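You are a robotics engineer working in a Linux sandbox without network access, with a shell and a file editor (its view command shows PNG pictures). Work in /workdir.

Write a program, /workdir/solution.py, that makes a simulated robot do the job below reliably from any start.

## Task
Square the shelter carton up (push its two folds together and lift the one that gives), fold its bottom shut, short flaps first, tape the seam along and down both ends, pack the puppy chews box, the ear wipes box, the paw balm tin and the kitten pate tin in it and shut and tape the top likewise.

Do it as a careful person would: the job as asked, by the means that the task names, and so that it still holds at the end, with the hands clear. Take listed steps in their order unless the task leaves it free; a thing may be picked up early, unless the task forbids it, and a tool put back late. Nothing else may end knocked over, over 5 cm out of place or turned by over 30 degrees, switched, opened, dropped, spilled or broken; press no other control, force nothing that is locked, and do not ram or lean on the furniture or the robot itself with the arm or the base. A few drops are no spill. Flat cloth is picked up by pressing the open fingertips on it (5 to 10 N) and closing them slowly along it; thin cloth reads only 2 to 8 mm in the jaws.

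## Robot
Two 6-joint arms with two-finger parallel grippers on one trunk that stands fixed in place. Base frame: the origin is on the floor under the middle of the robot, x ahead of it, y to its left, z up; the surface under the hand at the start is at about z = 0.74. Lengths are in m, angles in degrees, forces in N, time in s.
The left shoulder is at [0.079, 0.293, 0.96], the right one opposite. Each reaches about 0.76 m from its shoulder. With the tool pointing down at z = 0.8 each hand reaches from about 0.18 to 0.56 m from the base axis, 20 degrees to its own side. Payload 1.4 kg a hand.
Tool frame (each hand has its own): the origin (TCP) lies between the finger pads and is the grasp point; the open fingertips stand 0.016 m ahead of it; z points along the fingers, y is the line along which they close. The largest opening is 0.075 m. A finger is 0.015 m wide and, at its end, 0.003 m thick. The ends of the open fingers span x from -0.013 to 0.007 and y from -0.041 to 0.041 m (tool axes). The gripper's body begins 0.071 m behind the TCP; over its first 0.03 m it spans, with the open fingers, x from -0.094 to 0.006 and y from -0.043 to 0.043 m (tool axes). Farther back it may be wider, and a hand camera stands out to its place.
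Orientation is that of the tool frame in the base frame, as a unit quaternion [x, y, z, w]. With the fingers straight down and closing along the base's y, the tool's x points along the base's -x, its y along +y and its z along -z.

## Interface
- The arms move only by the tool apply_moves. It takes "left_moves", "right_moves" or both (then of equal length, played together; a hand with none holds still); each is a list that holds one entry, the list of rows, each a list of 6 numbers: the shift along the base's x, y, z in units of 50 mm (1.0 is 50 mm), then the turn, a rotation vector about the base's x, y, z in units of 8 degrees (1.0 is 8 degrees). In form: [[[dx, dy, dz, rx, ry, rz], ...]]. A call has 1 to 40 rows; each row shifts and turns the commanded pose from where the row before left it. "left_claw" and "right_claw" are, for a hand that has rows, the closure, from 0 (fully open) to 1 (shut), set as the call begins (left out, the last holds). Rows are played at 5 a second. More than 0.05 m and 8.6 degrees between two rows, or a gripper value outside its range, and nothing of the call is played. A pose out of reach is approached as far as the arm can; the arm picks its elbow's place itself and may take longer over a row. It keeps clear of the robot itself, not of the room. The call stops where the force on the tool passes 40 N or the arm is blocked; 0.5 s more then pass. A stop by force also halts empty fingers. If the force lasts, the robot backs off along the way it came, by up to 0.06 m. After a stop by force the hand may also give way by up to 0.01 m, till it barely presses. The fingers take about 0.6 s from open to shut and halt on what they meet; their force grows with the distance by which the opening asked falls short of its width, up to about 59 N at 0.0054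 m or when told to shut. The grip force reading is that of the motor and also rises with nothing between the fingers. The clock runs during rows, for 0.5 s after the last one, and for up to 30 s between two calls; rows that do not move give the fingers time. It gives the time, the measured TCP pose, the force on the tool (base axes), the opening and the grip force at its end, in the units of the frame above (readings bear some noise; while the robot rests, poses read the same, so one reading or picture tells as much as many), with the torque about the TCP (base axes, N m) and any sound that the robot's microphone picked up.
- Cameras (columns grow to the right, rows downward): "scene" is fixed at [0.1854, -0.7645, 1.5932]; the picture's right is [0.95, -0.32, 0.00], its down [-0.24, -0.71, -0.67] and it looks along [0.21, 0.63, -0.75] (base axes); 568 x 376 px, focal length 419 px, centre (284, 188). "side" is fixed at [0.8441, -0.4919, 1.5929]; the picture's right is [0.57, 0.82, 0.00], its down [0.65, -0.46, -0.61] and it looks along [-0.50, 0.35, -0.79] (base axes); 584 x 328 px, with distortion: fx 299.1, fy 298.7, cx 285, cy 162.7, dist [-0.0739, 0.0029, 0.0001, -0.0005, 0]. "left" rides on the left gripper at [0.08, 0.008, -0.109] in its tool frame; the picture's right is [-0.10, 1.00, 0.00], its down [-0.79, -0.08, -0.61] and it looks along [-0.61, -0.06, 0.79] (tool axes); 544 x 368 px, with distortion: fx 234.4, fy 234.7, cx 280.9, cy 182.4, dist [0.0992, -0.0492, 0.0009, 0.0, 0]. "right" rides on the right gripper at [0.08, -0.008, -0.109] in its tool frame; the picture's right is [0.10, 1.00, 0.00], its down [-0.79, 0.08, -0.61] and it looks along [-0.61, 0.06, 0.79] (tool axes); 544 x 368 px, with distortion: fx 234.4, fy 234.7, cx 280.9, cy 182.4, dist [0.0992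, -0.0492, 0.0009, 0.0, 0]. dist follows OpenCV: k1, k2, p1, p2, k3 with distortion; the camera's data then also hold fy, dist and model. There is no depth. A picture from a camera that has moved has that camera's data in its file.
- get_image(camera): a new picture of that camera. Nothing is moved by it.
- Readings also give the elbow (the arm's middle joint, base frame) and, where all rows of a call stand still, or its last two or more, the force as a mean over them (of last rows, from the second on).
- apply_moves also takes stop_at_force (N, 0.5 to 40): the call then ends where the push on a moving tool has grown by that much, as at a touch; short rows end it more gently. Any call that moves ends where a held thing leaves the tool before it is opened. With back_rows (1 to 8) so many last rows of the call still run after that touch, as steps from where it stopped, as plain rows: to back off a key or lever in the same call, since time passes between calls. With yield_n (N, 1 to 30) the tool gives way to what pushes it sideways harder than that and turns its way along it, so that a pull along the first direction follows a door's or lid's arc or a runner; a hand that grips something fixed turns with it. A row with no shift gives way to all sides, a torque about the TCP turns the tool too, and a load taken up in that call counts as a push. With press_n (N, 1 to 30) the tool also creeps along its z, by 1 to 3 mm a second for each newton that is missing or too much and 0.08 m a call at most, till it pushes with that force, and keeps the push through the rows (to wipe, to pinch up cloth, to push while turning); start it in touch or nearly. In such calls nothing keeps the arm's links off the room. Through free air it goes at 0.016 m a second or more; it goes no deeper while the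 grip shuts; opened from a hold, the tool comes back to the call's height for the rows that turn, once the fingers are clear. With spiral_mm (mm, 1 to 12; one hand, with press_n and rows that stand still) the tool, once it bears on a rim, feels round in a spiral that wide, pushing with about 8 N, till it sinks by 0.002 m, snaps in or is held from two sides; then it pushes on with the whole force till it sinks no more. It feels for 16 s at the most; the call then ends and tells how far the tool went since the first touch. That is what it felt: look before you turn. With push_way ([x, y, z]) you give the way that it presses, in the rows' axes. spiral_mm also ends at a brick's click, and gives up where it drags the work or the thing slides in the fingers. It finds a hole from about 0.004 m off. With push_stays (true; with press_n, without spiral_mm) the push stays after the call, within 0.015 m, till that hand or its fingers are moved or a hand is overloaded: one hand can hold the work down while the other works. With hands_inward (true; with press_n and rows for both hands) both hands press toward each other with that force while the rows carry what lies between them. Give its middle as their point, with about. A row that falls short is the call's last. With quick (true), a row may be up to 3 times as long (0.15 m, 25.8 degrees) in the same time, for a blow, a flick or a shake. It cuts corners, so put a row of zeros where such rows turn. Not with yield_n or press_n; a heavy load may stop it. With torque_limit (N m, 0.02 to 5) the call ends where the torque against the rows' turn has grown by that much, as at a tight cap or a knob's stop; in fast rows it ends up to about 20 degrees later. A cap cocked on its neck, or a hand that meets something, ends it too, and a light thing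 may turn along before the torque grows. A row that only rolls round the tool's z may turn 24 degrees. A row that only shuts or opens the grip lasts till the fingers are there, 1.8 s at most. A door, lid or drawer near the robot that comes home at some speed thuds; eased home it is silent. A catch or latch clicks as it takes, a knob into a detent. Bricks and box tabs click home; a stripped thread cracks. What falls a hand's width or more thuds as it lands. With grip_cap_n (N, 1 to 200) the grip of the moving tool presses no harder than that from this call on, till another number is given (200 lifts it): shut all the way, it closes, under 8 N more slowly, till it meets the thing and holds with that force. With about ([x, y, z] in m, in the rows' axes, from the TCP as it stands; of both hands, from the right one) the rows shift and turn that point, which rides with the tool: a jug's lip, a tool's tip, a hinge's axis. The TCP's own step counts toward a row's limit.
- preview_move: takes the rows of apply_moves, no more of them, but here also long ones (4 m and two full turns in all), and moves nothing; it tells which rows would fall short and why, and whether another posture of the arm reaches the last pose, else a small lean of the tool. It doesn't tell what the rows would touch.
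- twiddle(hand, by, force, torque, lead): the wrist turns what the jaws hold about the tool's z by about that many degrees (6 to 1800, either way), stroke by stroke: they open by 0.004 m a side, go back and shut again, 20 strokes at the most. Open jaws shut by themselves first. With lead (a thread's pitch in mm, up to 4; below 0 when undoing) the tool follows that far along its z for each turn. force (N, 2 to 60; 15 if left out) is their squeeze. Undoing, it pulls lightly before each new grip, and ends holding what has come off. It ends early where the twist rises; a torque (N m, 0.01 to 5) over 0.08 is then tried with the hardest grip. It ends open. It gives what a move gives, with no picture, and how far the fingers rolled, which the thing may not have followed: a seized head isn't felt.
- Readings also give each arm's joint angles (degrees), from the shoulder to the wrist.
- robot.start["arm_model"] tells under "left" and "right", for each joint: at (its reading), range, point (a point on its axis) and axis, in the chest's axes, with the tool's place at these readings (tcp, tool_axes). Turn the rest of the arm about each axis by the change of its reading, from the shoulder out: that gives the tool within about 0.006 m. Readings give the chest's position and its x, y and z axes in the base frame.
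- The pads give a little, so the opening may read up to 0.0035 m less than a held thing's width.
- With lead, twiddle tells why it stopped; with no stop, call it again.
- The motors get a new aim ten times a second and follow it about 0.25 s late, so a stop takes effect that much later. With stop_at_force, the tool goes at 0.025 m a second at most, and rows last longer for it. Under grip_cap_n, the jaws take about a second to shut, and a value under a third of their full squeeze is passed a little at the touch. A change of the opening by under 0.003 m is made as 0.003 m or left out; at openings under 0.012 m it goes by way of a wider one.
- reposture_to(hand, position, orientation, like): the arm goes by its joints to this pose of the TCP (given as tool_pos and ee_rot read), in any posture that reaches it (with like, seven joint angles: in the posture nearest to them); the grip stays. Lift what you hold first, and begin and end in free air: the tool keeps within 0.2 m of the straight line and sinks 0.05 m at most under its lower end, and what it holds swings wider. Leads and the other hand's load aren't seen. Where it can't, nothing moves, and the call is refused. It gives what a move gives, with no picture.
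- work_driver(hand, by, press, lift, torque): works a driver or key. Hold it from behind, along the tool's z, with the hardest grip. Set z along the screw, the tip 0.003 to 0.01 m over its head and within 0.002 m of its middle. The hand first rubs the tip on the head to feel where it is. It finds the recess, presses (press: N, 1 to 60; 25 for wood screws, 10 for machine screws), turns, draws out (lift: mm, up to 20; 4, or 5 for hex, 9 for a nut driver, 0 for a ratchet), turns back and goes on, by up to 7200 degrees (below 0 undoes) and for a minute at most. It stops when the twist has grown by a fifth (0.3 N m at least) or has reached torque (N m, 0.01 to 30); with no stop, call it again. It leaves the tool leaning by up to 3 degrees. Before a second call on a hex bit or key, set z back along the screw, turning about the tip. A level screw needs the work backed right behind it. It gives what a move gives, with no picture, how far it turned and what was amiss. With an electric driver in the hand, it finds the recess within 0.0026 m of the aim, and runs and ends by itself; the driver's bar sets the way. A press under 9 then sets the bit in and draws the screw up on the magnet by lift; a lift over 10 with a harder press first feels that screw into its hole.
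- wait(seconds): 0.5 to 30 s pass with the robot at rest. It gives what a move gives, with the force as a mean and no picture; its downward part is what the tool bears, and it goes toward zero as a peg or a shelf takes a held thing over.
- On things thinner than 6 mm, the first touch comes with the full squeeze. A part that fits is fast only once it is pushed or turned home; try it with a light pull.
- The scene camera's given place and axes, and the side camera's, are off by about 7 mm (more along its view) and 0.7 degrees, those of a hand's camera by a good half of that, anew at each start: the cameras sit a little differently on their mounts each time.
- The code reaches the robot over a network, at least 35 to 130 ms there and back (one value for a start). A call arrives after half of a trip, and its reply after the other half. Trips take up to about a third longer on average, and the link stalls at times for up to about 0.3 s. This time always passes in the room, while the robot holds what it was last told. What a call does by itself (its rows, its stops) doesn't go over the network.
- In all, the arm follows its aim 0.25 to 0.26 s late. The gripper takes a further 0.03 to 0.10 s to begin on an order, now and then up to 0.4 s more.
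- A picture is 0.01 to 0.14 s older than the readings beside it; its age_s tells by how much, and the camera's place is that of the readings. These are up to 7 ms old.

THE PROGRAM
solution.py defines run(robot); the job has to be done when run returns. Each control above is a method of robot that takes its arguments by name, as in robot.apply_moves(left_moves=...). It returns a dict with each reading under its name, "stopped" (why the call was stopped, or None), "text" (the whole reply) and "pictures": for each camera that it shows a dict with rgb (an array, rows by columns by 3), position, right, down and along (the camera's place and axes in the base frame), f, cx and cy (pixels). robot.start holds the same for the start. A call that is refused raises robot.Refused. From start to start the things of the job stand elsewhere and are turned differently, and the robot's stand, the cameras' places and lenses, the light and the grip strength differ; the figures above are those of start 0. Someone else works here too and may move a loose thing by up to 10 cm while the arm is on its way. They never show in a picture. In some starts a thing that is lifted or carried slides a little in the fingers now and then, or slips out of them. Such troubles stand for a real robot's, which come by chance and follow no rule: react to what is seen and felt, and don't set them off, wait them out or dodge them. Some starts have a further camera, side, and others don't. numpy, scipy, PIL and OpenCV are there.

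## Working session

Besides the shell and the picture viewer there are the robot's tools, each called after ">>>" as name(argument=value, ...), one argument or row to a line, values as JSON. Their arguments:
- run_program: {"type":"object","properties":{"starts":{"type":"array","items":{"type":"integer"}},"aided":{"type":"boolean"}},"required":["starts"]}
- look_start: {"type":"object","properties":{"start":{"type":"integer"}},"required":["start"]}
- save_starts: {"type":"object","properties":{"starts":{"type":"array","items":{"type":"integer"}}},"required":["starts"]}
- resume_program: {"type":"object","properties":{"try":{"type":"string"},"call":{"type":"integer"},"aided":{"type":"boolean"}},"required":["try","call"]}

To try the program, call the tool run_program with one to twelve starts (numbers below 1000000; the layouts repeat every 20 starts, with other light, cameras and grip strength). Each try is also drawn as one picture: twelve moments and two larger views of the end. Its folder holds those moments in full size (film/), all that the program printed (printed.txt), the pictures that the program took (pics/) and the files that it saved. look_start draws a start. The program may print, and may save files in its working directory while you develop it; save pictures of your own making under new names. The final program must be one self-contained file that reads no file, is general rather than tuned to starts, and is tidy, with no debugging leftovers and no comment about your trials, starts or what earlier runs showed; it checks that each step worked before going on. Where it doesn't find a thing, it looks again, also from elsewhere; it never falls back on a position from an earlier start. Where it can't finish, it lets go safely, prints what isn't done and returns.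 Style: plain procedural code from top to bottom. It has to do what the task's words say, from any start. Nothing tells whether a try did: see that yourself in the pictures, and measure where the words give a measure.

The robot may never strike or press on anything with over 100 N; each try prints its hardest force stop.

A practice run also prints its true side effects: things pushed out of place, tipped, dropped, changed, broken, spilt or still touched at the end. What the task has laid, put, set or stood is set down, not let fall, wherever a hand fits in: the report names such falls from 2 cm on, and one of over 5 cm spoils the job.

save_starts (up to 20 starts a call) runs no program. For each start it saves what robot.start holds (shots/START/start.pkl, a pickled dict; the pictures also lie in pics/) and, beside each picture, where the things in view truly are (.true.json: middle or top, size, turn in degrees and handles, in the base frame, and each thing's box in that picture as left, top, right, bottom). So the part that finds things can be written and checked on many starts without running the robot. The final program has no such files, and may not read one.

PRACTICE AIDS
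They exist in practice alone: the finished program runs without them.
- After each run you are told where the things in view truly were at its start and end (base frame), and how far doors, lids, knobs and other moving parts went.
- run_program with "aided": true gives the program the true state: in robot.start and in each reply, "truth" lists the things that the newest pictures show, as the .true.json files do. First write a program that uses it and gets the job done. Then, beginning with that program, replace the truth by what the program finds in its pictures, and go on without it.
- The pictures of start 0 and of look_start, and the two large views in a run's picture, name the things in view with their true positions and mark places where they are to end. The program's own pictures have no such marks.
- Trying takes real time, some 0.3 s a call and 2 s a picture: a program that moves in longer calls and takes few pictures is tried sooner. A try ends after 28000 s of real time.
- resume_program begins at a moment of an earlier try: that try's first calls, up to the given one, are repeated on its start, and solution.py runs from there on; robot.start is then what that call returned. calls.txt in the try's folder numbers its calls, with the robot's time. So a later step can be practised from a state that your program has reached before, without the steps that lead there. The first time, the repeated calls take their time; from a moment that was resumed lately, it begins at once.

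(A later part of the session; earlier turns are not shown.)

```bash
cd /workdir && cat dev/col.py dev/trav.py dev/fit.py dev/find.py; cat dev/e23.py dev/e24.py dev/e25.py
```

```text
def balls_along(a, b, ra, rb, n):
    return np.linspace(np.r_[a, ra], np.r_[b, rb], n)


def hand_balls(width):
    """Balls (x, y, z, radius) that cover the gripper, in the tool frame."""
    parts = [balls_along((-0.044, 0, -0.12), (-0.044, 0, -0.166), 0.031, 0.031, 3),
             balls_along((0, 0, -0.125), (0.06, 0, -0.12), 0.008, 0.008, 4), [(0.085, 0, -0.118, 0.02)]]
    for s in (-1, 1):
        parts += [balls_along((0.001, s * (width / 2 + 0.002), 0.004), (-0.003, s * min(width / 2 + 0.02, 0.05), -0.066), 0.005, 0.009, 6),
                  balls_along((-0.014, s * (width / 2 + 0.002), 0.004), (-0.08, s * min(width / 2 + 0.02, 0.05), -0.066), 0.005, 0.009, 7),
                  balls_along((-0.009, s * 0.028, -0.086), (-0.079, s * 0.028, -0.086), 0.018, 0.018, 4)]
    return np.vstack(parts)


def placed(balls, p, R):
    return np.c_[balls[:, :3] @ R.T + p, balls[:, 3]]


def arm_balls(h, p, R, width=0.0):
    q = ik(h, p, R); shoulder, elbow, wrist, knuckle = fk(h, q)[2]
    turn = rz(-SIDE[h] * q[0])
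    bend = elbow + turn @ ry(q[1] + q[2]) @ [-FORE_UP, 0, 0.01]
    motor = turn @ ry(q[1] + q[2] + q[3]) @ [-0.068, 0, 0]
    return np.vstack([placed(hand_balls(width), p, R), balls_along(shoulder, elbow, 0.04, 0.045, 6), balls_along(bend, wrist, 0.042, 0.038, 7), balls_along(knuckle + motor / 2, knuckle + motor, 0.036, 0.036, 2)])


GUN_BALLS = np.vstack([balls_along((-0.14, -0.0173, 0), (-0.02, -0.0173, 0), 0.018, 0.018, 6),
                       [(0.033 + 0.03 * cosd(a), 0.0085 + 0.03 * sind(a), z, 0.024) for a in range(0, 360, 60) for z in (-0.01, 0.01)],
                       balls_along((0.09, -0.03, 0), (0.125, -0.03, 0), 0.022, 0.02, 2)])


def gap(a, b):
    return float((np.linalg.norm(a[:, None, :3] - b[None, :, :3], axis=2) - a[:, None, 3] - b[None, :, 3]).min())


def gap_box(balls, centre, axes, half):
    d = np.abs((balls[:, :3] - centre) @ axes) - half
    return float((np.linalg.norm(np.maximum(d, 0), axis=1) + np.minimum(d.max(1), 0) - balls[:, 3]).min())


def gap_trunk(balls):
    return min(gap_box(balls, V(0.04, 0, 0.868), np.eye(3), V(0.11, 0.45, 0.025)), gap_box(balls, V(-0.045, 0, 1.3), np.eye(3), V(0.03, 0.03, 0.42)))

OTHER = {'left': 'right', 'right': 'left'}


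def clearance(h, q, other):
    p, R, _ = fk(h, q); B = arm_balls(h, p, R, S['last'][h + '_gripper_width'])
    return min([gap_trunk(B[:-15]), gap_trunk(B[-9:]), gap(B, other)] + [gap_box(B, *box) for box in S['obstacles'].values()])


def route(h, p, R, want=0.02):
    q0, q1 = ik(h, *S['cmd'][h]), ik(h, p, R)
    other = arm_balls(OTHER[h], *pose(OTHER[h]), S['last'][OTHER[h] + '_gripper_width'])
    line = lambda a, b: np.linspace(a, b, int(np.abs(b - a).max() / 5) + 2)
    need = min(want, clearance(h, q0, other), clearance(h, q1, other)) - 0.001
    free = lambda qs: all(clearance(h, q, other) >= need for q in qs[1:-1])
    if free(line(q0, q1)): return [fk(h, q)[:2] for q in line(q0, q1)[1:]]
    rng = np.random.default_rng(0)
    for k in range(400):
        q = np.clip(q0 + (q1 - q0) * rng.random(6) + rng.normal(0, 8 + k / 10, 6), np.maximum(Q_LO + 5, [-999, -999, 35, -999, -999, -999]), Q_HI - 5)
        if clearance(h, q, other) >= need and free(line(q0, q)) and free(line(q, q1)):
            return [fk(h, q)[:2] for q in np.r_[line(q0, q)[1:], line(q, q1)[1:]]]
    raise RuntimeError(f'no free way for {h}')


def travel(h, p, R, **kw):
    move(**{h: route(h, p, R)}, step=0.045, turn=8.4, **kw)


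PARK = V(-35, 0, 85, 70, 90, 0)

TABLE = 0.74
HALF_L, HALF_W, HALF_H, FLAP, CARD = 0.11, 0.075, 0.0505, 0.076, 0.0035
WALLS = ('front', 'back', 'left', 'right')


def panels(shear=90.0, bottom=(0, 0, 0, 0), top=(0, 0, 0, 0)):
    """Middles, axes and half sizes of the walls and flaps; x along the seam, y toward the top, z toward the back wall."""
    e, n = V(cosd(shear), 0, sind(shear)), V(sind(shear), 0, -cosd(shear))
    X, Y = V(1, 0, 0), V(0, 1, 0)
    walls = [(-HALF_W * e, X, -Z, HALF_L, HALF_H, 0.0), (HALF_W * e, X, Z, HALF_L, HALF_H, 0.0),
             (-HALF_L * X, e, -n, HALF_W, HALF_H - CARD, 0.004), (HALF_L * X, e, n, HALF_W, HALF_H - CARD, 0.004)]
    out = []
    for i, (c, t, n, length, height, inset) in enumerate(walls):
        out.append((c + CARD / 2 * n, (t, Y, n), (length, height, CARD / 2)))
        for up, a in ((-Y, bottom[i]), (Y, top[i])):
            along, normal = cosd(a) * up - sind(a) * n, cosd(a) * n + sind(a) * up
            out.append((c + height * up + FLAP / 2 * along + CARD / 2 * normal, (t, along, normal), (length - inset, FLAP / 2, CARD / 2)))
    return [np.array(e) for e in zip(*out)]


def rim_marks():
    """Points on the rims of the twelve panels: panel, place in units of its half sizes, the axis that the rim runs along."""
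    marks = []
    for panel in range(12):
        for axis, count in ((0, 24 if panel < 6 else 16), (1, 9)):
            for s in np.linspace(-0.9, 0.9, count):
                marks += [(panel, *((s, side) if axis == 0 else (side, s)), face, axis) for side in (-1, 1) for face in (-1, 1)]
    return np.array(marks)


MARKS = rim_marks()


def mark_points(shape, marks):
    i = marks[:, 0].astype(int)
    return shape[0][i] + np.einsum('nk,nkj->nj', marks[:, 1:4] * shape[2][i], shape[1][i])


def posed(shape, c, R):
    return [shape[0] @ R.T + c, shape[1] @ R.T, shape[2]]


def hit_boxes(origin, dirs, boxes):
    """How far along each ray each box is met (inf where it is not)."""
    o = np.einsum('bkj,bj->bk', boxes[1], origin - boxes[0])
    d = np.einsum('bkj,nj->nbk', boxes[1], dirs) + 1e-12
    t0, t1 = (-boxes[2] - o) / d, (boxes[2] - o) / d
    near, far = np.minimum(t0, t1).max(2), np.maximum(t0, t1).min(2)
    return np.where((near < far) & (near > 0), near, np.inf)


TRUNK = [np.array([(0.045, 0, 0.868), (-0.045, 0, 1.3)]), np.array([np.eye(3)] * 2), np.array([(0.125, 0.46, 0.035), (0.04, 0.04, 0.42)])]


def hidden(pic, P, slack=0.006):
    """Which of the points the robot hides in this picture."""
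    d = P - pic['position']; length = np.linalg.norm(d, axis=1); d = d / length[:, None]
    B = pic['balls']; rel = B[:, :3] - pic['position']
    keep = np.linalg.norm(rel, axis=1) > B[:, 3] + 0.03
    t = d @ rel[keep].T
    near = ((rel[keep] ** 2).sum(1) - t ** 2 < (B[keep, 3] + slack) ** 2) & (t > 0) & (t < length[:, None])
    return near.any(1) | (hit_boxes(pic['position'], d, TRUNK).min(1) < length)


def sample(image, uv):
    uv = np.asarray(uv, np.float32).reshape(len(uv), -1, 2)
    return cv2.remap(image, uv[..., 0], uv[..., 1], cv2.INTER_LINEAR, borderMode=cv2.BORDER_REPLICATE)


def inside(pic, uv, border=2):
    return (uv >= border).all(-1) & (uv < np.array(pic['rgb'].shape[1::-1]) - 1 - border).all(-1)


def prepare(pic, reading):
    L = np.log(cv2.GaussianBlur(pic['rgb'].astype(np.float32), (0, 0), 0.6) + 3)
    pic['warm'] = L[..., 0] - L[..., 2]; pic['green'] = L[..., 1] - (L[..., 0] + L[..., 2]) / 2; pic['light'] = L.mean(2)
    counts, edges = np.histogram(pic['warm'][pic['light'] > 4.2], np.arange(-0.2, 0.34, 0.01))
    pic['warm'] -= edges[np.convolve(counts, np.ones(5), 'same').argmax()] + 0.005
    pic['brown'] = 0.52
    pic['balls'] = np.vstack([arm_balls(h, *pose(h, reading), reading[h + '_gripper_width']) for h in SIDE])
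    return pic


def outline(pic, shape):
    """The marks on the carton's outline in this picture, their pixels and outward normals."""
    P = mark_points(shape, MARKS); uv = project(pic, P)
    ok = inside(pic, uv) & ((P - pic['position']) @ pic['along'] > 0.04)
    marks, P, uv = MARKS[ok], P[ok], uv[ok]
    if not ok.any(): return marks, uv, uv
    i = marks[:, 0].astype(int)
    t = project(pic, P + 0.001 * shape[1][i, marks[:, 4].astype(int)]) - uv
    n = np.c_[t[:, 1], -t[:, 0]] / np.linalg.norm(t, axis=1)[:, None]
    n *= np.sign(((uv - project(pic, P + 0.01 * (shape[0][i] - P))) * n).sum(1))[:, None]
    ok = np.ones(len(P), bool)
    for step in (0.2, 2.0, 4.0):
        ok &= np.isinf(hit_boxes(pic['position'], rays(pic, uv + step * n), shape)).all(1)
    ok[ok] = ~hidden(pic, P[ok])
    return marks[ok], uv[ok], n[ok]


def match_outline(pic, shape, reach):
    """For marks on the outline, the pixel where the carton's colour really ends."""
    marks, uv, n = outline(pic, shape)
    if len(marks) < 5: return marks[:0], uv[:0], n[:0]
    s = np.arange(-reach - 3, reach + 3.1, 0.5)
    w = sample(pic['warm'], uv[:, None] + s[None, :, None] * n[:, None]) - pic['brown']
    inner, outer = w[:, :-12], w[:, 12:]
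    level = (inner + outer) / 2
    crosses = (w[:, 6:-6] >= level) & (w[:, 7:-5] < level) & (np.abs(inner) < 0.15) & (outer < -0.3)
    k = np.where(crosses, np.abs(s[6:-6]), 99).argmin(1); r = np.arange(len(k))
    at = s[k + 6] + 0.5 * (w[r, k + 6] - level[r, k]) / np.maximum(w[r, k + 6] - w[r, k + 7], 1e-6)
    ok = crosses[r, k]
    return marks[ok], (uv + at[:, None] * n)[ok], n[ok]


def shifted(pic, p, R):
    return dict(pic, position=p, right=R[:, 0], down=R[:, 1], along=R[:, 2])


def camera_axes(pic):
    return np.column_stack([pic['right'], pic['down'], pic['along']])


def nudge(p, R, d):
    return p + R @ d[:3], R @ Rot.from_rotvec(np.radians(d[3:6])).as_matrix()

CELL = 0.005
GRID = np.stack(np.meshgrid(np.arange(0.0, 0.8, CELL), np.arange(-0.8, 0.6, CELL), indexing='ij'), -1)


def colour_mask(pic, name):
    w, g = pic['warm'], pic['green']
    if name == 'card': return (np.abs(w - 0.53) < 0.1) & (g > 0.02) & (g < 0.14)
    if name == 'table': return (np.abs(w) < 0.13) & (g > 0.025) & (g < 0.14) & (pic['light'] > 3.9)
    if name == 'red': return (w > 0.6) & (g < -0.22 * w)
    if name == 'amber': return (w > 0.8) & (g > 0.12 * w)
    if name == 'orange': return (w > 0.72) & (np.abs(g) < 0.12 * w)
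    if name == 'purple': return (g < -0.18) & (w < 0.3 * g) & (w > 1.6 * g)
    if name == 'green': return (g > 0.24) & (w < 0.3 * g) & (w > -0.8 * g)
    return (w < -0.4) & (np.abs(g) < -0.2 * w)


def top_view(pics, z, *colours):
    """For each colour, a map of the plane at height z: the share of the pictures that show it there; and how many show the place."""
    P = np.c_[GRID.reshape(-1, 2), np.full(GRID[..., 0].size, z)]
    seen = np.zeros(len(P), np.float32); votes = np.zeros((len(colours), len(P)), np.float32)
    for pic in pics:
        uv = project(pic, P)
        ok = inside(pic, uv) & ((P - pic['position']) @ pic['along'] > 0.05)
        ok[ok] = ~hidden(pic, P[ok]); seen += ok
        col, row = uv[ok].round().astype(int).T
        for vote, name in zip(votes, colours): vote[ok] += colour_mask(pic, name)[row, col]
    return [m.reshape(GRID.shape[:2]) for m in (*(votes / np.maximum(seen, 1)), seen)]


def best_place(evidence, half, yaws, rim=0.025):
    """Where a rectangle covers most of the evidence and its rim least: score, middle and yaw."""
    n = int((np.hypot(*half) + 1.5 * rim) / CELL) + 1
    k = np.stack(np.meshgrid(*[np.arange(-n, n + 1) * CELL] * 2, indexing='ij'), -1); best = (-np.inf,)
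    for yaw in yaws:
        out = (np.abs(k @ rz(yaw)[:2, :2]) - half).max(-1)
        kernel = ((out < 0) * 1.0 - ((out >= 0) & (out < rim))) / (out < 0).sum()
        score = cv2.filter2D(evidence.astype(np.float32), -1, kernel.astype(np.float32), borderType=cv2.BORDER_CONSTANT)
        i = np.unravel_index(score.argmax(), score.shape)
        if score[i] > best[0]: best = (float(score[i]), GRID[i], float(yaw))
    return best


def find_flat_carton(pics):
    card, seen = top_view(pics, TABLE + 0.008, 'card')
    return best_place((card - 0.3) * (seen > 0), (HALF_L + HALF_W, HALF_H + FLAP), range(-150, -29, 3))


def find_table(pics, middle):
    """The table's front edge: the direction straight into the table, and how far the edge lies along it."""
    table, card, seen = top_view(pics, TABLE, 'table', 'card')
    near = np.linalg.norm(GRID - middle, axis=2)
    ok = (seen > 0) & (near < 0.75) & (GRID[..., 1] > middle[1] - 0.25)
    on = np.clip(table + card * (near < 0.2), 0, 1)[ok] - 0.4; best = (-np.inf,)
    for yaw in range(-55, 56):
        into = rz(yaw)[:, 0]; k = ((GRID[ok] - middle) @ into[:2] + 0.3) / CELL
        total = np.bincount(np.clip(k, 0, 60).astype(int), on, 61)[1:60]
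        score = np.convolve(total, np.r_[np.ones(10), -np.ones(10)], 'valid')
        if score.max() > best[0]: best = (score.max(), into, middle @ into[:2] - 0.3 + (score.argmax() + 11) * CELL)
    return best[1:]


def find_gun_roughly(pics):
    red, amber, seen = top_view(pics, TABLE + 0.045, 'red', 'amber')
    disc = lambda r: cv2.getStructuringElement(cv2.MORPH_ELLIPSE, (2 * int(r / CELL) + 1,) * 2).astype(np.float32)
    score = cv2.filter2D(red, -1, disc(0.035)) * cv2.filter2D(amber, -1, disc(0.06))
    hub = GRID[np.unravel_index(score.argmax(), score.shape)]
    d = GRID - hub; r = np.linalg.norm(d, axis=2); weight = red * (r > 0.08) * (r < 0.2)
    back = (d * weight[..., None]).sum((0, 1))
    return hub, np.degrees(np.arctan2(-back[1], -back[0])) - 11, weight.sum()

def run(robot):
    begin(robot)
    shot('scene')
    c, u, v = standing(); top = 0.1805; r = 0.012; e = 0.1135
    def go(*seq, **kw):
        move(right=[roller_cmd(c + a * u + (top + z) * Z, -u, lean, -fu * u - fz * Z) for a, z, lean, fu, fz in seq], step=kw.pop('step', 0.006), tag=str(np.round(seq[-1], 3)), **kw); rlog(np.round(seq[-1], 3))
    R = frame(u + 0.6 * v - 0.55 * Z, Z) @ rz(240)
    br = lambda gap, f=0: loaded('left', *tip(c - (e + gap) * u - 0.058 * v + (top - 0.04) * Z, R), f * u)
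    move(left=via_joints('left', *br(0.08)), lc=1, tag='pre'); move(left=[br(0.005), br(0.004, 1)], step=0.015, tag='brace'); shot('left', 'right')
    go((-0.08, r, 10, 2, 7)); go((-0.095, r, 10, 2, 6)); shot('left')
    go((-0.11, r, 10, 2, 2), (-0.12, r, 10, 2, 0), (-0.18, r, 5, 2, 0)); shot('scene', 'left')
    for a in (15, 30, 40, 47, 54, 61, 68):
        go((-e - 0.07 * cosd(a) - r * sind(a), -0.07 * sind(a) + r * cosd(a), 0, 2 * cosd(a), 2 * sind(a)))
        if 'snap' in str(S['last'].get('heard')): break
    shot('scene', 'left')
    go((-0.21, 0.06, 0, 0, 0), step=0.02); shot('scene', 'left', 'side')

def run(robot):
    begin(robot)
    shot('scene')
    c, u, v = standing(); top = 0.1805; r = 0.012; e = 0.1135
    def go(*seq, b=0, **kw):
        move(right=[roller_cmd(c + a * u + b * v + (top + z) * Z, -u, lean, -fu * u - fz * Z) for a, z, lean, fu, fz in seq], step=kw.pop('step', 0.006), tag=str(np.round(seq[-1], 3)), **kw); rlog(np.round(seq[-1], 3))
        return 'snap' in str(S['last'].get('heard'))
    go((-0.095, r + 0.003, 10, 0.5, 0))
    for i, a in enumerate(np.arange(-0.105, -0.23, -0.012)):
        if go((a, r + 0.004, 10, 0.5, 0)): break
        if i in (3, 6): shot('left', 'scene')
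    shot('left')
    if 'snap' not in str(S['last'].get('heard')):
        for z in np.arange(0, -0.1, -0.01):
            if go((-0.22, z, 10, 0.5, 0)): break
        shot('left')
    go((-0.2, 0.04, 5, 0, 0), (0.07, 0.04, 5, 0, 0), b=0.05, step=0.03)
    go((0.07, r, 5, 0, 0), (0.07, r, 5, 0, 7), (0.03, r, 5, 0.5, 7), b=0.05)
    for z in np.arange(0, 0.07, 0.007):
        if go((0.03, r + z, 5, 0, 0), b=0.05): break
    shot('scene')
    go((0.03, 0.04, 5, 0, 0), (0.07, 0.04, 5, 0, 0), b=-0.05, step=0.03)
    go((0.07, r, 5, 0, 0), (0.07, r, 5, 0, 7), (0.0, r, 5, 0.5, 7), b=-0.05)
    for lean in range(-5, -50, -6):
        if go((0.0, r, lean, 0.5, 7), b=-0.05): break
    shot('scene')

def run(robot):
    begin(robot)
    C, u, v = carton(); M = C + 0.075 * u
    S['obstacles'] = dict(table=(V(0.7, 0, 0.74), np.eye(3), V(0.6, 1, 0.09)), boards=(V(C[0] + 0.3, 0, 0.74), np.eye(3), V(0.1, 1, 0.29)))
    for h in SIDE: travel(h, *fk(h, PARK)[:2], tag='park')
    shot(*[c for c in ('scene', 'side') if c in robot.start['pictures']])
    rng = np.random.default_rng(1)
    for h in SIDE:
        other = arm_balls(OTHER[h], *pose(OTHER[h])); qs = []
        for k in range(3000):
            d = unit(rng.normal(size=3)); 
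            if d[2] < 0.55: continue
            p, R = aim(M + d * rng.uniform(0.25, 0.4), M, rng.normal(size=3), 20)
            if margin(h, p, R) > 10 and clearance(h, ik(h, p, R), other) > 0.025 and abs(ik(h, p, R)[0] - 25) < 50: qs.append(ik(h, p, R))
        qs = np.array(qs); pick = [qs[0]]
        for k in range(13): pick.append(qs[np.argmax(np.min([np.linalg.norm((qs - q) / qs.std(0), axis=1) for q in pick], 0))])
        q = PARK; order = []
        while pick: q = pick.pop(int(np.argmin([np.abs(e - q).max() for e in pick]))); order.append(q)
        for q in order + order[-2:-6:-1]:
            travel(h, *fk(h, q)[:2], tag='view', **{h[0] + 'c': 1}); shot(h); note(h, q.round())
        travel(h, *fk(h, PARK)[:2], tag='park')
```

```bash
cd /workdir && cat tmp/base.py tmp/plan.py tmp/dry.py; wc tmp/cal*.py
```

```text
import pickle, json, glob, sys, os
for f in ('lib0','kin','lib1','vis','col','gun','fit','find'): exec(open(f'/workdir/dev/{f}.py').read())
def load_start(s): return pickle.load(open(f'/workdir/shots/{s}/start.pkl','rb'))
def start_truth(s):
    d={}
    for f in glob.glob(f'/workdir/shots/{s}/pics/*.true.json'):
        for t in json.load(open(f))['things']: d[t['name'].replace('shelter carton ','')]=t
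    return d
def load_shot(f):
    f=f.rsplit('.',1)[0]; d=pickle.load(open(f+'.pkl','rb')); p=d['pic']; p['rgb']=cv2.imread(f+'.png')[...,::-1].copy(); p['truth']={t['name'].replace('shelter carton ',''):t for t in d['truth'] or []}; p['last']=d['last']; return p
def ortho(pic,x0,x1,y0,y1,z,res):
    xs=np.arange(x1,x0,-res); ys=np.arange(y1,y0,-res)
    P=np.stack(list(np.meshgrid(xs,ys,indexing='ij'))+[np.full((len(xs),len(ys)),z)],-1)
    uv=project(pic,P).astype(np.float32)
    return cv2.remap(pic['rgb'],uv[...,0],uv[...,1],cv2.INTER_CUBIC)[...,::-1].copy()
def trace(d):
    out=[]
    with open(d+'/trace.pkl','rb') as f:
        while True:
            try: out.append(pickle.load(f))
            except EOFError: return out
exec(open('/workdir/tmp/base.py').read())
import itertools
HB={w:hand_balls(w) for w in (0,0.022,0.03,0.075)}
hand_balls=lambda w: HB[w]
def gaps(B,boxes):
    d=np.abs(np.einsum('bkj,nbj->nbk',boxes[1],B[:,None,:3]-boxes[0]))-boxes[2]
    return float((np.linalg.norm(np.maximum(d,0),axis=2)+np.minimum(d.max(2),0)-B[:,None,3]).min())
def world(edge):
    return [np.array([(.045,0,.868),(-.045,0,1.3),(edge+.5,0,.7),(edge+.46,0,.8)]),np.array([np.eye(3)]*4),np.array([(.115,.45,.025),(.03,.03,.42),(.5,1,.04),(.1,1,.22)])]
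def ev(h,p,R,W,shape=None,F=None,w=0):
    m=margin(h,p,R)
    if m<0: return m,-99,-99
    if F is not None: m=min(m,margin(h,*loaded(h,p,R,F)))
    B=arm_balls(h,p,R,w); B=B[np.linalg.norm(B[:,:3]-[.07,.3*SIDE[h],.96],axis=1)>.04]
    return m,1000*gaps(B,W),1000*gaps(B[np.linalg.norm(B[:,:3]-p,axis=1)>.035+w/3],shape) if shape else 99
def sc(r): r=np.min(r,0); return min(r[0]/10,r[1]/20,r[2]/8)
def box_R(psi,a):
    u=rz(psi)@V(0,-1,0); return axis_turn(-u,a)@np.c_[u,np.cross(Z,u),Z]
WORK=[(0.14,V(.34,-.19,0),32),(0.24,V(.40,-.17,0),38),(0.375,V(.49,-.15,0),40)]
"""kinematic dry run of solution.py: python3 tmp/dry.py START  |  python3 tmp/dry.py runs/xxx CALL"""
import sys, os, pickle, runpy, tempfile, copy
exec(open('/workdir/tmp/base.py').read())
class Mock:
    class Refused(Exception): pass
    def __init__(s, start):
        s.start=start; s.r=dict(start); s.r['pictures']={}; s.c={h:pose(h,start) for h in SIDE}
    def apply_moves(s, **k):
        for h in SIDE:
            if h+'_moves' in k:
                p,R=s.c[h]; rows=k[h+'_moves'][0]; assert 1<=len(rows)<=40
                for row in rows:
                    assert np.linalg.norm(row[:3])<=1.0001 and np.linalg.norm(row[3:])<=1.07, row
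                    p=p+np.array(row[:3])*.05; R=Rot.from_rotvec(np.radians(row[3:])*8).as_matrix()@R
                s.c[h]=p,R; s.r[h+'_tool_pos']=list(p); s.r[h+'_ee_rot']=list(Rot.from_matrix(R).as_quat())
        s.r['clock']+=0.5+0.2*len(rows); return dict(s.r)
    def get_image(s,camera): return dict(pictures={camera:s.start['pictures'][camera]},truth=s.r.get('truth'))
    def wait(s,seconds): return dict(s.r)
    def preview_move(s,**k): return dict(text='')
if sys.argv[1].isdigit():
    st=load_start(int(sys.argv[1])); st['truth']=list(start_truth(int(sys.argv[1])).values())+([dict(name='red tape gun',centre=[0.456,-0.536,0.769],yaw=9.0)] if sys.argv[1]=='13' else [])
else:
    d=sys.argv[1].rstrip('/'); st=load_start(int(d.split('start')[1].split('_')[0])%20); tr={}
    es=[e for e in trace(d) if e['n']<=int(sys.argv[2])]
    for e in es:
        for t in e['r'].get('truth') or []: tr[t['name']]=t
    st.update(es[-1]['r']); st['truth']=list(tr.values())
os.chdir(tempfile.mkdtemp())
g=runpy.run_path('/workdir/solution.py')
m=Mock(st)
if 'RESUME' in g: m.c={h:(np.array(p),np.array(R)) for h,(p,R) in g['RESUME'].items()}
try: g['run'](m)
except RuntimeError as e: print('DRY FAILED', e)
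import re
L=open('log.txt').read() if os.path.exists('log.txt') else ' m=-1'; print('dry end; min margin', min(map(float,re.findall(r' m=(-?\d+)',L))))
if '-v' in sys.argv: print('\n'.join(l for l in L.split('\n') if l[:1]!=' '))

if os.path.exists('note.txt') and '-n' in sys.argv: print(open('note.txt').read())
   35   129  2298 tmp/cal.py
   19    77  1531 tmp/cal2.py
   40   195  3684 tmp/cal3.py
   23    75  1713 tmp/cal4.py
   12    72  1079 tmp/cal5.py
  129   548 10305 total
```

```bash
cd /workdir && cat tmp/cal.py tmp/cal2.py tmp/cal3.py tmp/cal4.py tmp/cal5.py; ls runs | tail -5; ls runs/050_start6 | head -50
```

```text
exec(open('/workdir/tmp/base.py').read())
from scipy.optimize import least_squares
def load_run(d):
    pics=[]; S['tr']={}; S['n']=0; tr={}
    for f in sorted(glob.glob(d+'/s*.png')):
        a=load_shot(f); a['name']=f.split('_')[-1][:-4]; a['file']=f; prepare(a,a['last']); pics.append(a); tr.update(a['truth'])
    keep_truth(dict(truth=list(tr.values()))); c,R=S['box']; yaw=np.degrees(np.arctan2(R[1,0],R[0,0]))
    shape=posed(panels(2.0),V(c[0],c[1],0.74+CARD+HALF_W*sind(2)),rz(yaw))
    for a in pics:
        G=np.array([c+rz(yaw)@V(x,y,0) for x in np.linspace(-.15,.15,16) for y in np.linspace(-.1,.1,11)]); uv=project(a,G); ok=inside(a,uv)&~hidden(a,G)
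        a['brown']=np.median(sample(a['warm'],uv[ok])) if ok.any() else .6
    return pics,shape
def draw(a,shape,m=None,k=1):
    im=cv2.resize(a['rgb'][...,::-1],None,fx=k,fy=k,interpolation=cv2.INTER_CUBIC)
    for p in outline(a,shape)[1]: cv2.circle(im,tuple(((p+.5)*k*16-8).astype(int)),16,(0,255,0),-1,cv2.LINE_AA,4)
    if m is not None:
        for p in m[1]: cv2.circle(im,tuple(((p+.5)*k*16-8).astype(int)),12,(0,0,255),-1,cv2.LINE_AA,4)
    return im
def cam_of(a,dq,mount):
    h=a['name']; p,R=pose(h,a['last']); q=ik(h,p,R); p2,R2,_=fk(h,q+dq)
    return shifted(a,*nudge(p2+R2@R.T@(a['position']-p),R2@R.T@camera_axes(a),mount))
if __name__=='__main__':
  out=[]; res={}
  for d in sorted(glob.glob('runs/050*')):
    pics,shape=load_run(d)
    for h in SIDE:
        ps=[a for a in pics if a['name']==h]; x=np.zeros(12); sig=np.r_[[2.]*6,[.003]*3,[.4]*3]
        for reach in (25,15,10,6):
            ms=[match_outline(cam_of(a,x[:6],x[6:]),shape,reach) for a in ps]; Ps=[mark_points(shape,m[0]) for m in ms]
            f=lambda x: np.concatenate([((project(cam_of(a,x[:6],x[6:]),P)-m[1])*m[2]).sum(1)/(reach/5) for a,m,P in zip(ps,ms,Ps)]+[x/sig*.3]*100)
            x=least_squares(f,x,x_scale=sig,loss='cauchy').x
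        r=f(x)[:-1200]*reach/5
        print(d,h,x[:6].round(2),(x[6:9]*1000).round(1),x[9:].round(2),'med',np.median(np.abs(r)).round(2),'p90',np.percentile(np.abs(r),90).round(2),len(r)); res[d,h]=x
        out+=[draw(cam_of(ps[i],x[:6],x[6:]),shape,ms[i]) for i in (4,)]
  cv2.imwrite('tmp/a.png',np.vstack([np.hstack(out[:3]),np.hstack(out[3:])])); pickle.dump(res,open('tmp/cal.pkl','wb'))
__name__='x'; exec(open('/workdir/tmp/cal.py').read())
res=pickle.load(open('tmp/cal.pkl','rb'))
def grav(h,q):
    def E(q):
        p,R,(s,e,w,k)=fk(h,q)
        return 9.81*(1.5*(s[2]+e[2])/2+1.0*(e[2]+w[2])/2+0.47*(k+rz(-SIDE[h]*q[0])@ry(q[1]+q[2]+q[3])@[-.05,0,0])[2]+0.4*(p+R@[-.044,0,-.166])[2]+0.7*(p+R@[-.04,0,-.1])[2])
    return np.array([-(E(q+np.eye(6)[i]*.01)-E(q))/np.radians(.01) for i in range(6)])
import itertools
for d in sorted(glob.glob('runs/050*')):
    pics,shape=load_run(d); tr=trace(d)
    for h in SIDE:
        ps=[a for a in pics if a['name']==h]; x0=res[d,h]
        qs=[ik(h,*pose(h,a['last'])) for a in ps]; gs=np.array([grav(h,q) for q in qs]); dirs=np.sign(np.diff([V(-35,0,85,70,90,0)]+qs,axis=0))
        ms=[match_outline(cam_of(a,x0[:6],x0[6:]),shape,8) for a in ps]; Ps=[mark_points(shape,m[0]) for m in ms]; c=shape[0].mean(0)
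        for name,F in (('none',0*gs),('dir',dirs),('gsign',np.tanh(gs/0.05)),('g',gs/[1,5,5,1,1,1]),('q',(np.array(qs)-np.mean(qs,0))/57)):
            sig=np.r_[[2.]*6,.003,.003,.01,[.4]*3,[1]*6,.5,.5]
            f=lambda x: np.concatenate([((project(cam_of(a,x[:6]+x[12:18]*g,x[6:12]),(P-c)@rz(x[18]).T+c)-m[1])*m[2]).sum(1)+x[19] for a,m,P,g in zip(ps,ms,Ps,F)]+[x/sig*.3]*30)
            x=least_squares(f,np.r_[x0,np.zeros(8)],x_scale=sig,loss='cauchy').x; r=f(x)[:-600]
            print(d[9:],h,name.ljust(5),np.median(np.abs(r)).round(2),np.percentile(np.abs(r),90).round(2),x[12:].round(2),*((x[:6].round(1),fm(x[6:9]*1000)) if name=='gsign' else ()))
__name__='x'; exec(open('/workdir/tmp/cal.py').read())
res=pickle.load(open('tmp/cal.pkl','rb'))
sift=cv2.SIFT_create(contrastThreshold=0.02)
def feats(a):
    k,d=sift.detectAndCompute(cv2.cvtColor(a['rgb'],cv2.COLOR_RGB2GRAY),None); uv=np.array([e.pt for e in k])-0.25
    r=rays(a,uv); r/=np.linalg.norm(r,axis=1)[:,None]
    B=a['balls']; rel=B[:,:3]-a['position']; keep=np.linalg.norm(rel,axis=1)>B[:,3]+.03; t=r@rel[keep].T
    ok=~((((rel[keep]**2).sum(1)-t**2)<(B[keep,3]+.008)**2)&(t>0)).any(1)
    return r[ok]@camera_axes(a),np.sqrt(d[ok]/d[ok].sum(1)[:,None])
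def epi(p1,d1,p2,d2):
    b=p2-p1; n1=np.cross(b,d1); n2=np.cross(b,d2)
    return 234*(n1*d2).sum(1)/np.sqrt((n1**2).sum(1)+(n2**2).sum(1)+1e-8)
out={}
for d in sorted(glob.glob('runs/050*')):
    pics,shape=load_run(d); pics=[a for a in pics if a['name'] in SIDE]
    cams=[cam_of(a,res[d,a['name']][:6],res[d,a['name']][6:]) for a in pics]; F=[feats(a) for a in pics]; N=len(pics); pairs=[]
    for i in range(N):
        for j in range(i):
            if np.linalg.norm(cams[i]['position']-cams[j]['position'])<0.03: continue
            Dm=np.sqrt(np.maximum(2-2*F[i][1]@F[j][1].T,0)); o=np.argsort(Dm,1)[:,:2]; r=np.arange(len(o)); ok=(Dm[r,o[:,0]]<0.75*Dm[r,o[:,1]])&(Dm.argmin(0)[o[:,0]]==r)
            a,b=F[i][0][ok],F[j][0][o[ok,0]]; e=epi(cams[i]['position'],a@camera_axes(cams[i]).T,cams[j]['position'],b@camera_axes(cams[j]).T); g=np.abs(e)<12
            if g.sum()>=8: pairs.append(np.c_[np.full(g.sum(),i),np.full(g.sum(),j),a[g],b[g]])
    M=np.vstack(pairs); I,J=M[:,0].astype(int),M[:,1].astype(int)
    for it,(reach,sc) in enumerate([(15,4),(12,3),(10,2),(8,1.5),(6,1),(5,.7),(4,.5),(4,.5),(4,.5),(4,.5)]):
        ms=[match_outline(c,shape,reach) for c in cams]; Ps=[mark_points(shape,m[0]) for m in ms]
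        H=np.zeros((N,6,N,6)); g=np.zeros((N,6)); eps=np.r_[[1e-5]*3,[1e-3]*3]
        var=[[nudge(c['position'],camera_axes(c),dd) for c in cams] for dd in [np.zeros(6)]+list(np.diag(eps))]
        PP=np.array([[e[0] for e in v] for v in var]); RR=np.array([[e[1] for e in v] for v in var])
        E=lambda k,l: epi(PP[k][I],np.einsum('nij,nj->ni',RR[k][I],M[:,2:5]),PP[l][J],np.einsum('nij,nj->ni',RR[l][J],M[:,5:8]))
        r=E(0,0); w=1/(1+(r/sc)**2); Ja=np.stack([(E(k+1,0)-r)/eps[k] for k in range(6)],1); Jb=np.stack([(E(0,k+1)-r)/eps[k] for k in range(6)],1)
        Jf=np.zeros((len(r),N,6)); Jf[np.arange(len(r)),I]=Ja; Jf[np.arange(len(r)),J]=Jb; Jf=Jf.reshape(len(r),-1); H=(Jf.T*w)@Jf; g=Jf.T@(w*r); re=[]
        for i,(c,m,P) in enumerate(zip(cams,ms,Ps)):
            e=[((project(shifted(c,*var[k][i]),P)-m[1])*m[2]).sum(1) for k in range(7)]; Jc=np.stack([(e[k+1]-e[0])/eps[k] for k in range(6)],1); w=.3/(1+(e[0]/sc/1.5)**2)
            H[6*i:6*i+6,6*i:6*i+6]+=(Jc.T*w)@Jc+np.diag(1e-7/eps**2); g[6*i:6*i+6]+=Jc.T@(w*e[0]); re.append(e[0])
        dx=-np.linalg.solve(H,g).reshape(N,6); cams=[shifted(c,*nudge(c['position'],camera_axes(c),x)) for c,x in zip(cams,dx)]
    print(d,len(M),'epi',np.median(np.abs(r)).round(2),'edge',np.median(np.abs(np.concatenate(re))).round(2),np.median(np.concatenate(re)).round(2),'min matches',np.sort(np.bincount(np.r_[I,J]))[:3])
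    mk=np.vstack([m[0] for m in ms]); e=np.concatenate([e*np.linalg.norm(P-c['position'],axis=1)/.234 for e,P,c in zip(re,Ps,cams)]); key=np.c_[mk[:,0],mk[:,4],np.where(mk[:,4]==0,mk[:,2],mk[:,1]),mk[:,3]]
    print(' '.join(f"{fm(k)}:{np.median(e[(key==k).all(1)]):.1f}" for k in np.unique(key,axis=0) if (key==k).all(1).sum()>40))
    out[d]=[(a['name'],a['last'],a['position'],camera_axes(a),c['position'],camera_axes(c)) for a,c in zip(pics,cams)]
pickle.dump(out,open('tmp/cal3.pkl','wb'))
__name__='x'; exec(open('/workdir/tmp/cal.py').read())
exec(open('tmp/cal2.py').read().split('\n',2)[2].split('import itertools')[0])
out=pickle.load(open('tmp/cal3.pkl','rb'))
rv=lambda R: np.degrees(Rot.from_matrix(R).as_rotvec())
for d,L in out.items():
  st=load_start(int(d.split('start')[1]))
  Q=np.array([ik(e[0],*pose(e[0],e[1])) for e in L]); G=np.array([grav(e[0],q) for e,q in zip(L,Q)])
  for name in ('none','play','g','both'):
    s1=np.r_[[.5]*3,[3.]*3,[.02]*3,.003,.005,.01,[.5]*3,1,1,1,1]; sig=np.r_[s1,s1,1,1,1,.02]
    def arm(h,q,g,y):
        dq=y[:6]+(name in('play','both'))*np.tanh(g/.03)*np.repeat(y[15:17],3)+(name in('g','both'))*g*np.repeat(y[17:19],3)
        p,R,_=fk(h,q+dq); return p+y[6:9],R
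    def f(x,pri=1):
        o=[]; W=Rot.from_rotvec(np.radians(x[38:41])).as_matrix(); c=V(.4,-.15,.74)
        for e,q,g in zip(L,Q,G):
            h=e[0]; y=x[:19] if h=='left' else x[19:38]; p,R,_=fk(h,q); p2,R2=arm(h,q,g,y); pc,Rc=nudge(p2+R2@R.T@(e[2]-p),R2@R.T@e[3],y[9:15])
            o.append(np.r_[(pc-c-W@(e[4]-c)*(1+x[41]))*1000/.5,rv(Rc@e[5].T@W.T)/.06])
        return np.r_[np.ravel(o),x/sig] if pri else np.array(o)*[.5,.5,.5,.06,.06,.06]
    x=least_squares(f,np.zeros(42),x_scale=sig,loss='soft_l1',max_nfev=30).x; r=f(x,0)
    print(d[9:],name,'mm',np.median(np.linalg.norm(r[:,:3],axis=1)).round(2),'deg',np.median(np.linalg.norm(r[:,3:],axis=1)).round(3),'W',x[38:].round(3),x[15:19].round(2),x[34:38].round(2))
    if name=='both':
      for h,y in (('left',x[:19]),('right',x[19:38])):
        q=ik(h,*pose(h,st)); print('    ',y[:6].round(1),fm(y[6:9]*1000),'mount',fm(y[9:12]*1000),y[12:15].round(1),'start err',fm(1000*(arm(h,q,grav(h,q),y)[0]-pose(h,st)[0])))
__name__='x'; exec(open('/workdir/tmp/cal.py').read())
out=pickle.load(open('tmp/cal3.pkl','rb'))
sk=lambda v: np.array([[0,-v[2],v[1]],[v[2],0,-v[0]],[-v[1],v[0],0]])
for d,L in out.items():
  for h in SIDE:
    E=[e for e in L if e[0]==h]; qs=[ik(h,*pose(h,e[1])) for e in E]; y=np.concatenate([(e[4]-e[2])*1000 for e in E]); c=np.mean([e[4] for e in E],0)
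    lever=np.concatenate([(e[5]@e[3].T-np.eye(3))@(e[2]-pose(h,e[1])[0])*1000 for e in E])
    T=dict(mount=np.vstack([e[3] for e in E]),base=np.vstack([np.eye(3)]*len(E)),rot=np.vstack([-sk(e[4]-c)*17.45 for e in E]),scale=np.concatenate([(e[4]-c)*10 for e in E])[:,None],
      J=np.vstack([(lambda J:(J[:3]-sk(e[2]-fk(h,q)[0])@J[3:])*17.45)(jacobian(h,q)) for e,q in zip(E,qs)]))
    for names,yy in ((('mount','base'),y-lever),(('mount','base','rot','scale'),y-lever),(('mount','base','rot','scale','J'),y)):
        A=np.hstack([T[n] for n in names]); x=np.linalg.solve(A.T@A+.01*np.eye(A.shape[1]),A.T@yy); r=(yy-A@x).reshape(-1,3)
        print(d[9:],h[0],np.median(np.linalg.norm(r,axis=1)).round(1),x.round(1))
048_start13
049_start13
050_start11
050_start3
050_start6
calls.txt
film
film.png
log.txt
note.txt
pics
printed.txt
s003_scene.pkl
s003_scene.png
s004_side.pkl
s004_side.png
s006_left.pkl
s006_left.png
s008_left.pkl
s008_left.png
s010_left.pkl
s010_left.png
s012_left.pkl
s012_left.png
s014_left.pkl
s014_left.png
s016_left.pkl
s016_left.png
s018_left.pkl
s018_left.png
s020_left.pkl
s020_left.png
s022_left.pkl
s022_left.png
s024_left.pkl
s024_left.png
s026_left.pkl
s026_left.png
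s028_left.pkl
s028_left.png
s030_left.pkl
s030_left.png
s033_left.pkl
s033_left.png
s036_left.pkl
s036_left.png
s038_left.pkl
s038_left.png
s040_left.pkl
s040_left.png
s042_left.pkl
s042_left.png
s045_right.pkl
s045_right.png
s047_right.pkl
```

View /workdir/start0/pics/000_scene.png

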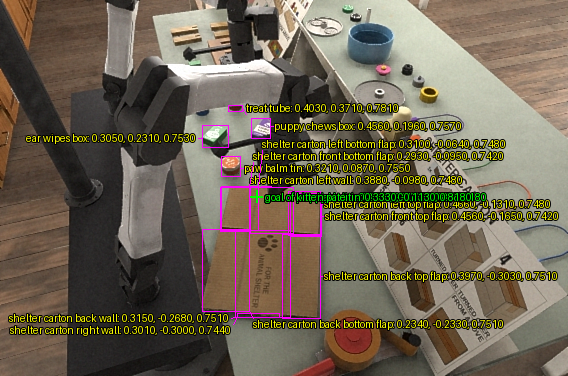

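```bash
cd /workdir && ls -ld --time-style=full-iso runs/04[5-9]* runs/050* solution.py | cut -c30-; tail -2 runs/050_start6/calls.txt | cut -c1-200; grep -ho ' e=[^ ]* a=[^ ]* F=[^ ]*' runs/050_start{6,3,11}/log.txt | awk 'NR%6==0' | tr '\n' ';'; python3 -c "
import pickle
d=pickle.load(open('tmp/lay.pkl','rb')); print(type(d)); print(d[0])"
```

```text
6 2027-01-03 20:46:32.893098527 +0000 runs/045_start13
6 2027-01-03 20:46:32.889098527 +0000 runs/046_start13
6 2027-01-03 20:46:35.421098633 +0000 runs/047_start13
6 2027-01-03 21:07:48.509152330 +0000 runs/048_start13
6 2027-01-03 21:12:57.873165379 +0000 runs/049_start13
6 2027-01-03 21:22:37.089189809 +0000 runs/050_start11
6 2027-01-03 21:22:20.921189127 +0000 runs/050_start3
6 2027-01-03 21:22:33.545189660 +0000 runs/050_start6
1 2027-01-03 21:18:54.330859140 +0000 solution.py
79 110.8 s get_image
80 114.4 s apply_moves
 e=1,1,0 a=0,0,0 F=-1,1,0; e=-1,1,-1 a=0,0,0 F=1,0,-1; e=0,0,2 a=0,0,0 F=-1,1,-1; e=1,1,0 a=0,0,0 F=1,0,0; e=-2,1,0 a=0,0,0 F=1,1,0; e=-4,1,1 a=0,0,0 F=-1,0,0; e=-1,0,-1 a=0,0,0 F=0,0,0; e=0,1,1 a=0,0,0 F=0,2,0; e=0,1,0 a=0,0,0 F=0,-1,0; e=0,2,1 a=0,0,0 F=-2,2,0; e=0,-1,0 a=0,0,0 F=0,1,0; e=-1,0,1 a=0,0,0 F=-1,0,0; e=0,-1,0 a=0,0,0 F=1,0,1; e=-2,0,-2 a=0,0,0 F=2,-2,0; e=0,0,-1 a=0,0,0 F=0,-1,0; e=-1,0,-1 a=0,0,0 F=0,-1,0; e=0,-1,1 a=0,0,0 F=0,-1,0; e=0,0,-1 a=0,0,0 F=1,0,1; e=2,0,0 a=0,0,0 F=-1,0,0; e=1,-2,0 a=0,0,0 F=-1,1,-1;<class 'dict'>
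{'c': array([ 0.34472762, -0.19893196,  0.74635712]), 'yaw': np.float64(-113.20222602409983), 'into': array([ 0.99862953, -0.05233596,  0.        ]), 'edge': np.float64(0.18973955328392916), 'hub': array([ 0.43, -0.49]), 'gy': np.float64(9.91581398188264), 'items': {'puppy chews box': {'name': 'puppy chews box', 'centre': [0.456, 0.196, 0.757], 'size': [0.055, 0.085, 0.034], 'yaw': 136.0, 'tilt': 0, 'foot_top_z': [0.74, 0.774], 'box': [278, 112, 344, 181]}, 'ear wipes box': {'name': 'ear wipes box', 'centre': [0.305, 0.231, 0.753], 'size': [0.045, 0.07, 0.026], 'yaw': 132.0, 'tilt': 0, 'foot_top_z': [0.74, 0.766], 'box': [311, -20, 391, 65]}, 'paw balm tin': {'name': 'paw balm tin', 'centre': [0.321, 0.087, 0.755], 'size': [0.052, 0.052, 0.03], 'yaw': -167.0, 'tilt': 0, 'foot_top_z': [0.74, 0.77], 'box': [190, 14, 244, 74]}, 'kitten pate tin': {'name': 'kitten pate tin', 'centre': [0.426, 0.065, 0.757], 'size': [0.056, 0.056, 0.034], 'yaw': 38.0, 'tilt': 0, 'foot_top_z': [0.74, 0.774], 'box': [197, 109, 242, 156]}}, 'tubes': [[0.403, 0.371, 0.781], [0.403, 0.371, 0.781], [0.403, 0.371, 0.781], [0.403, 0.371, 0.781]]}
```

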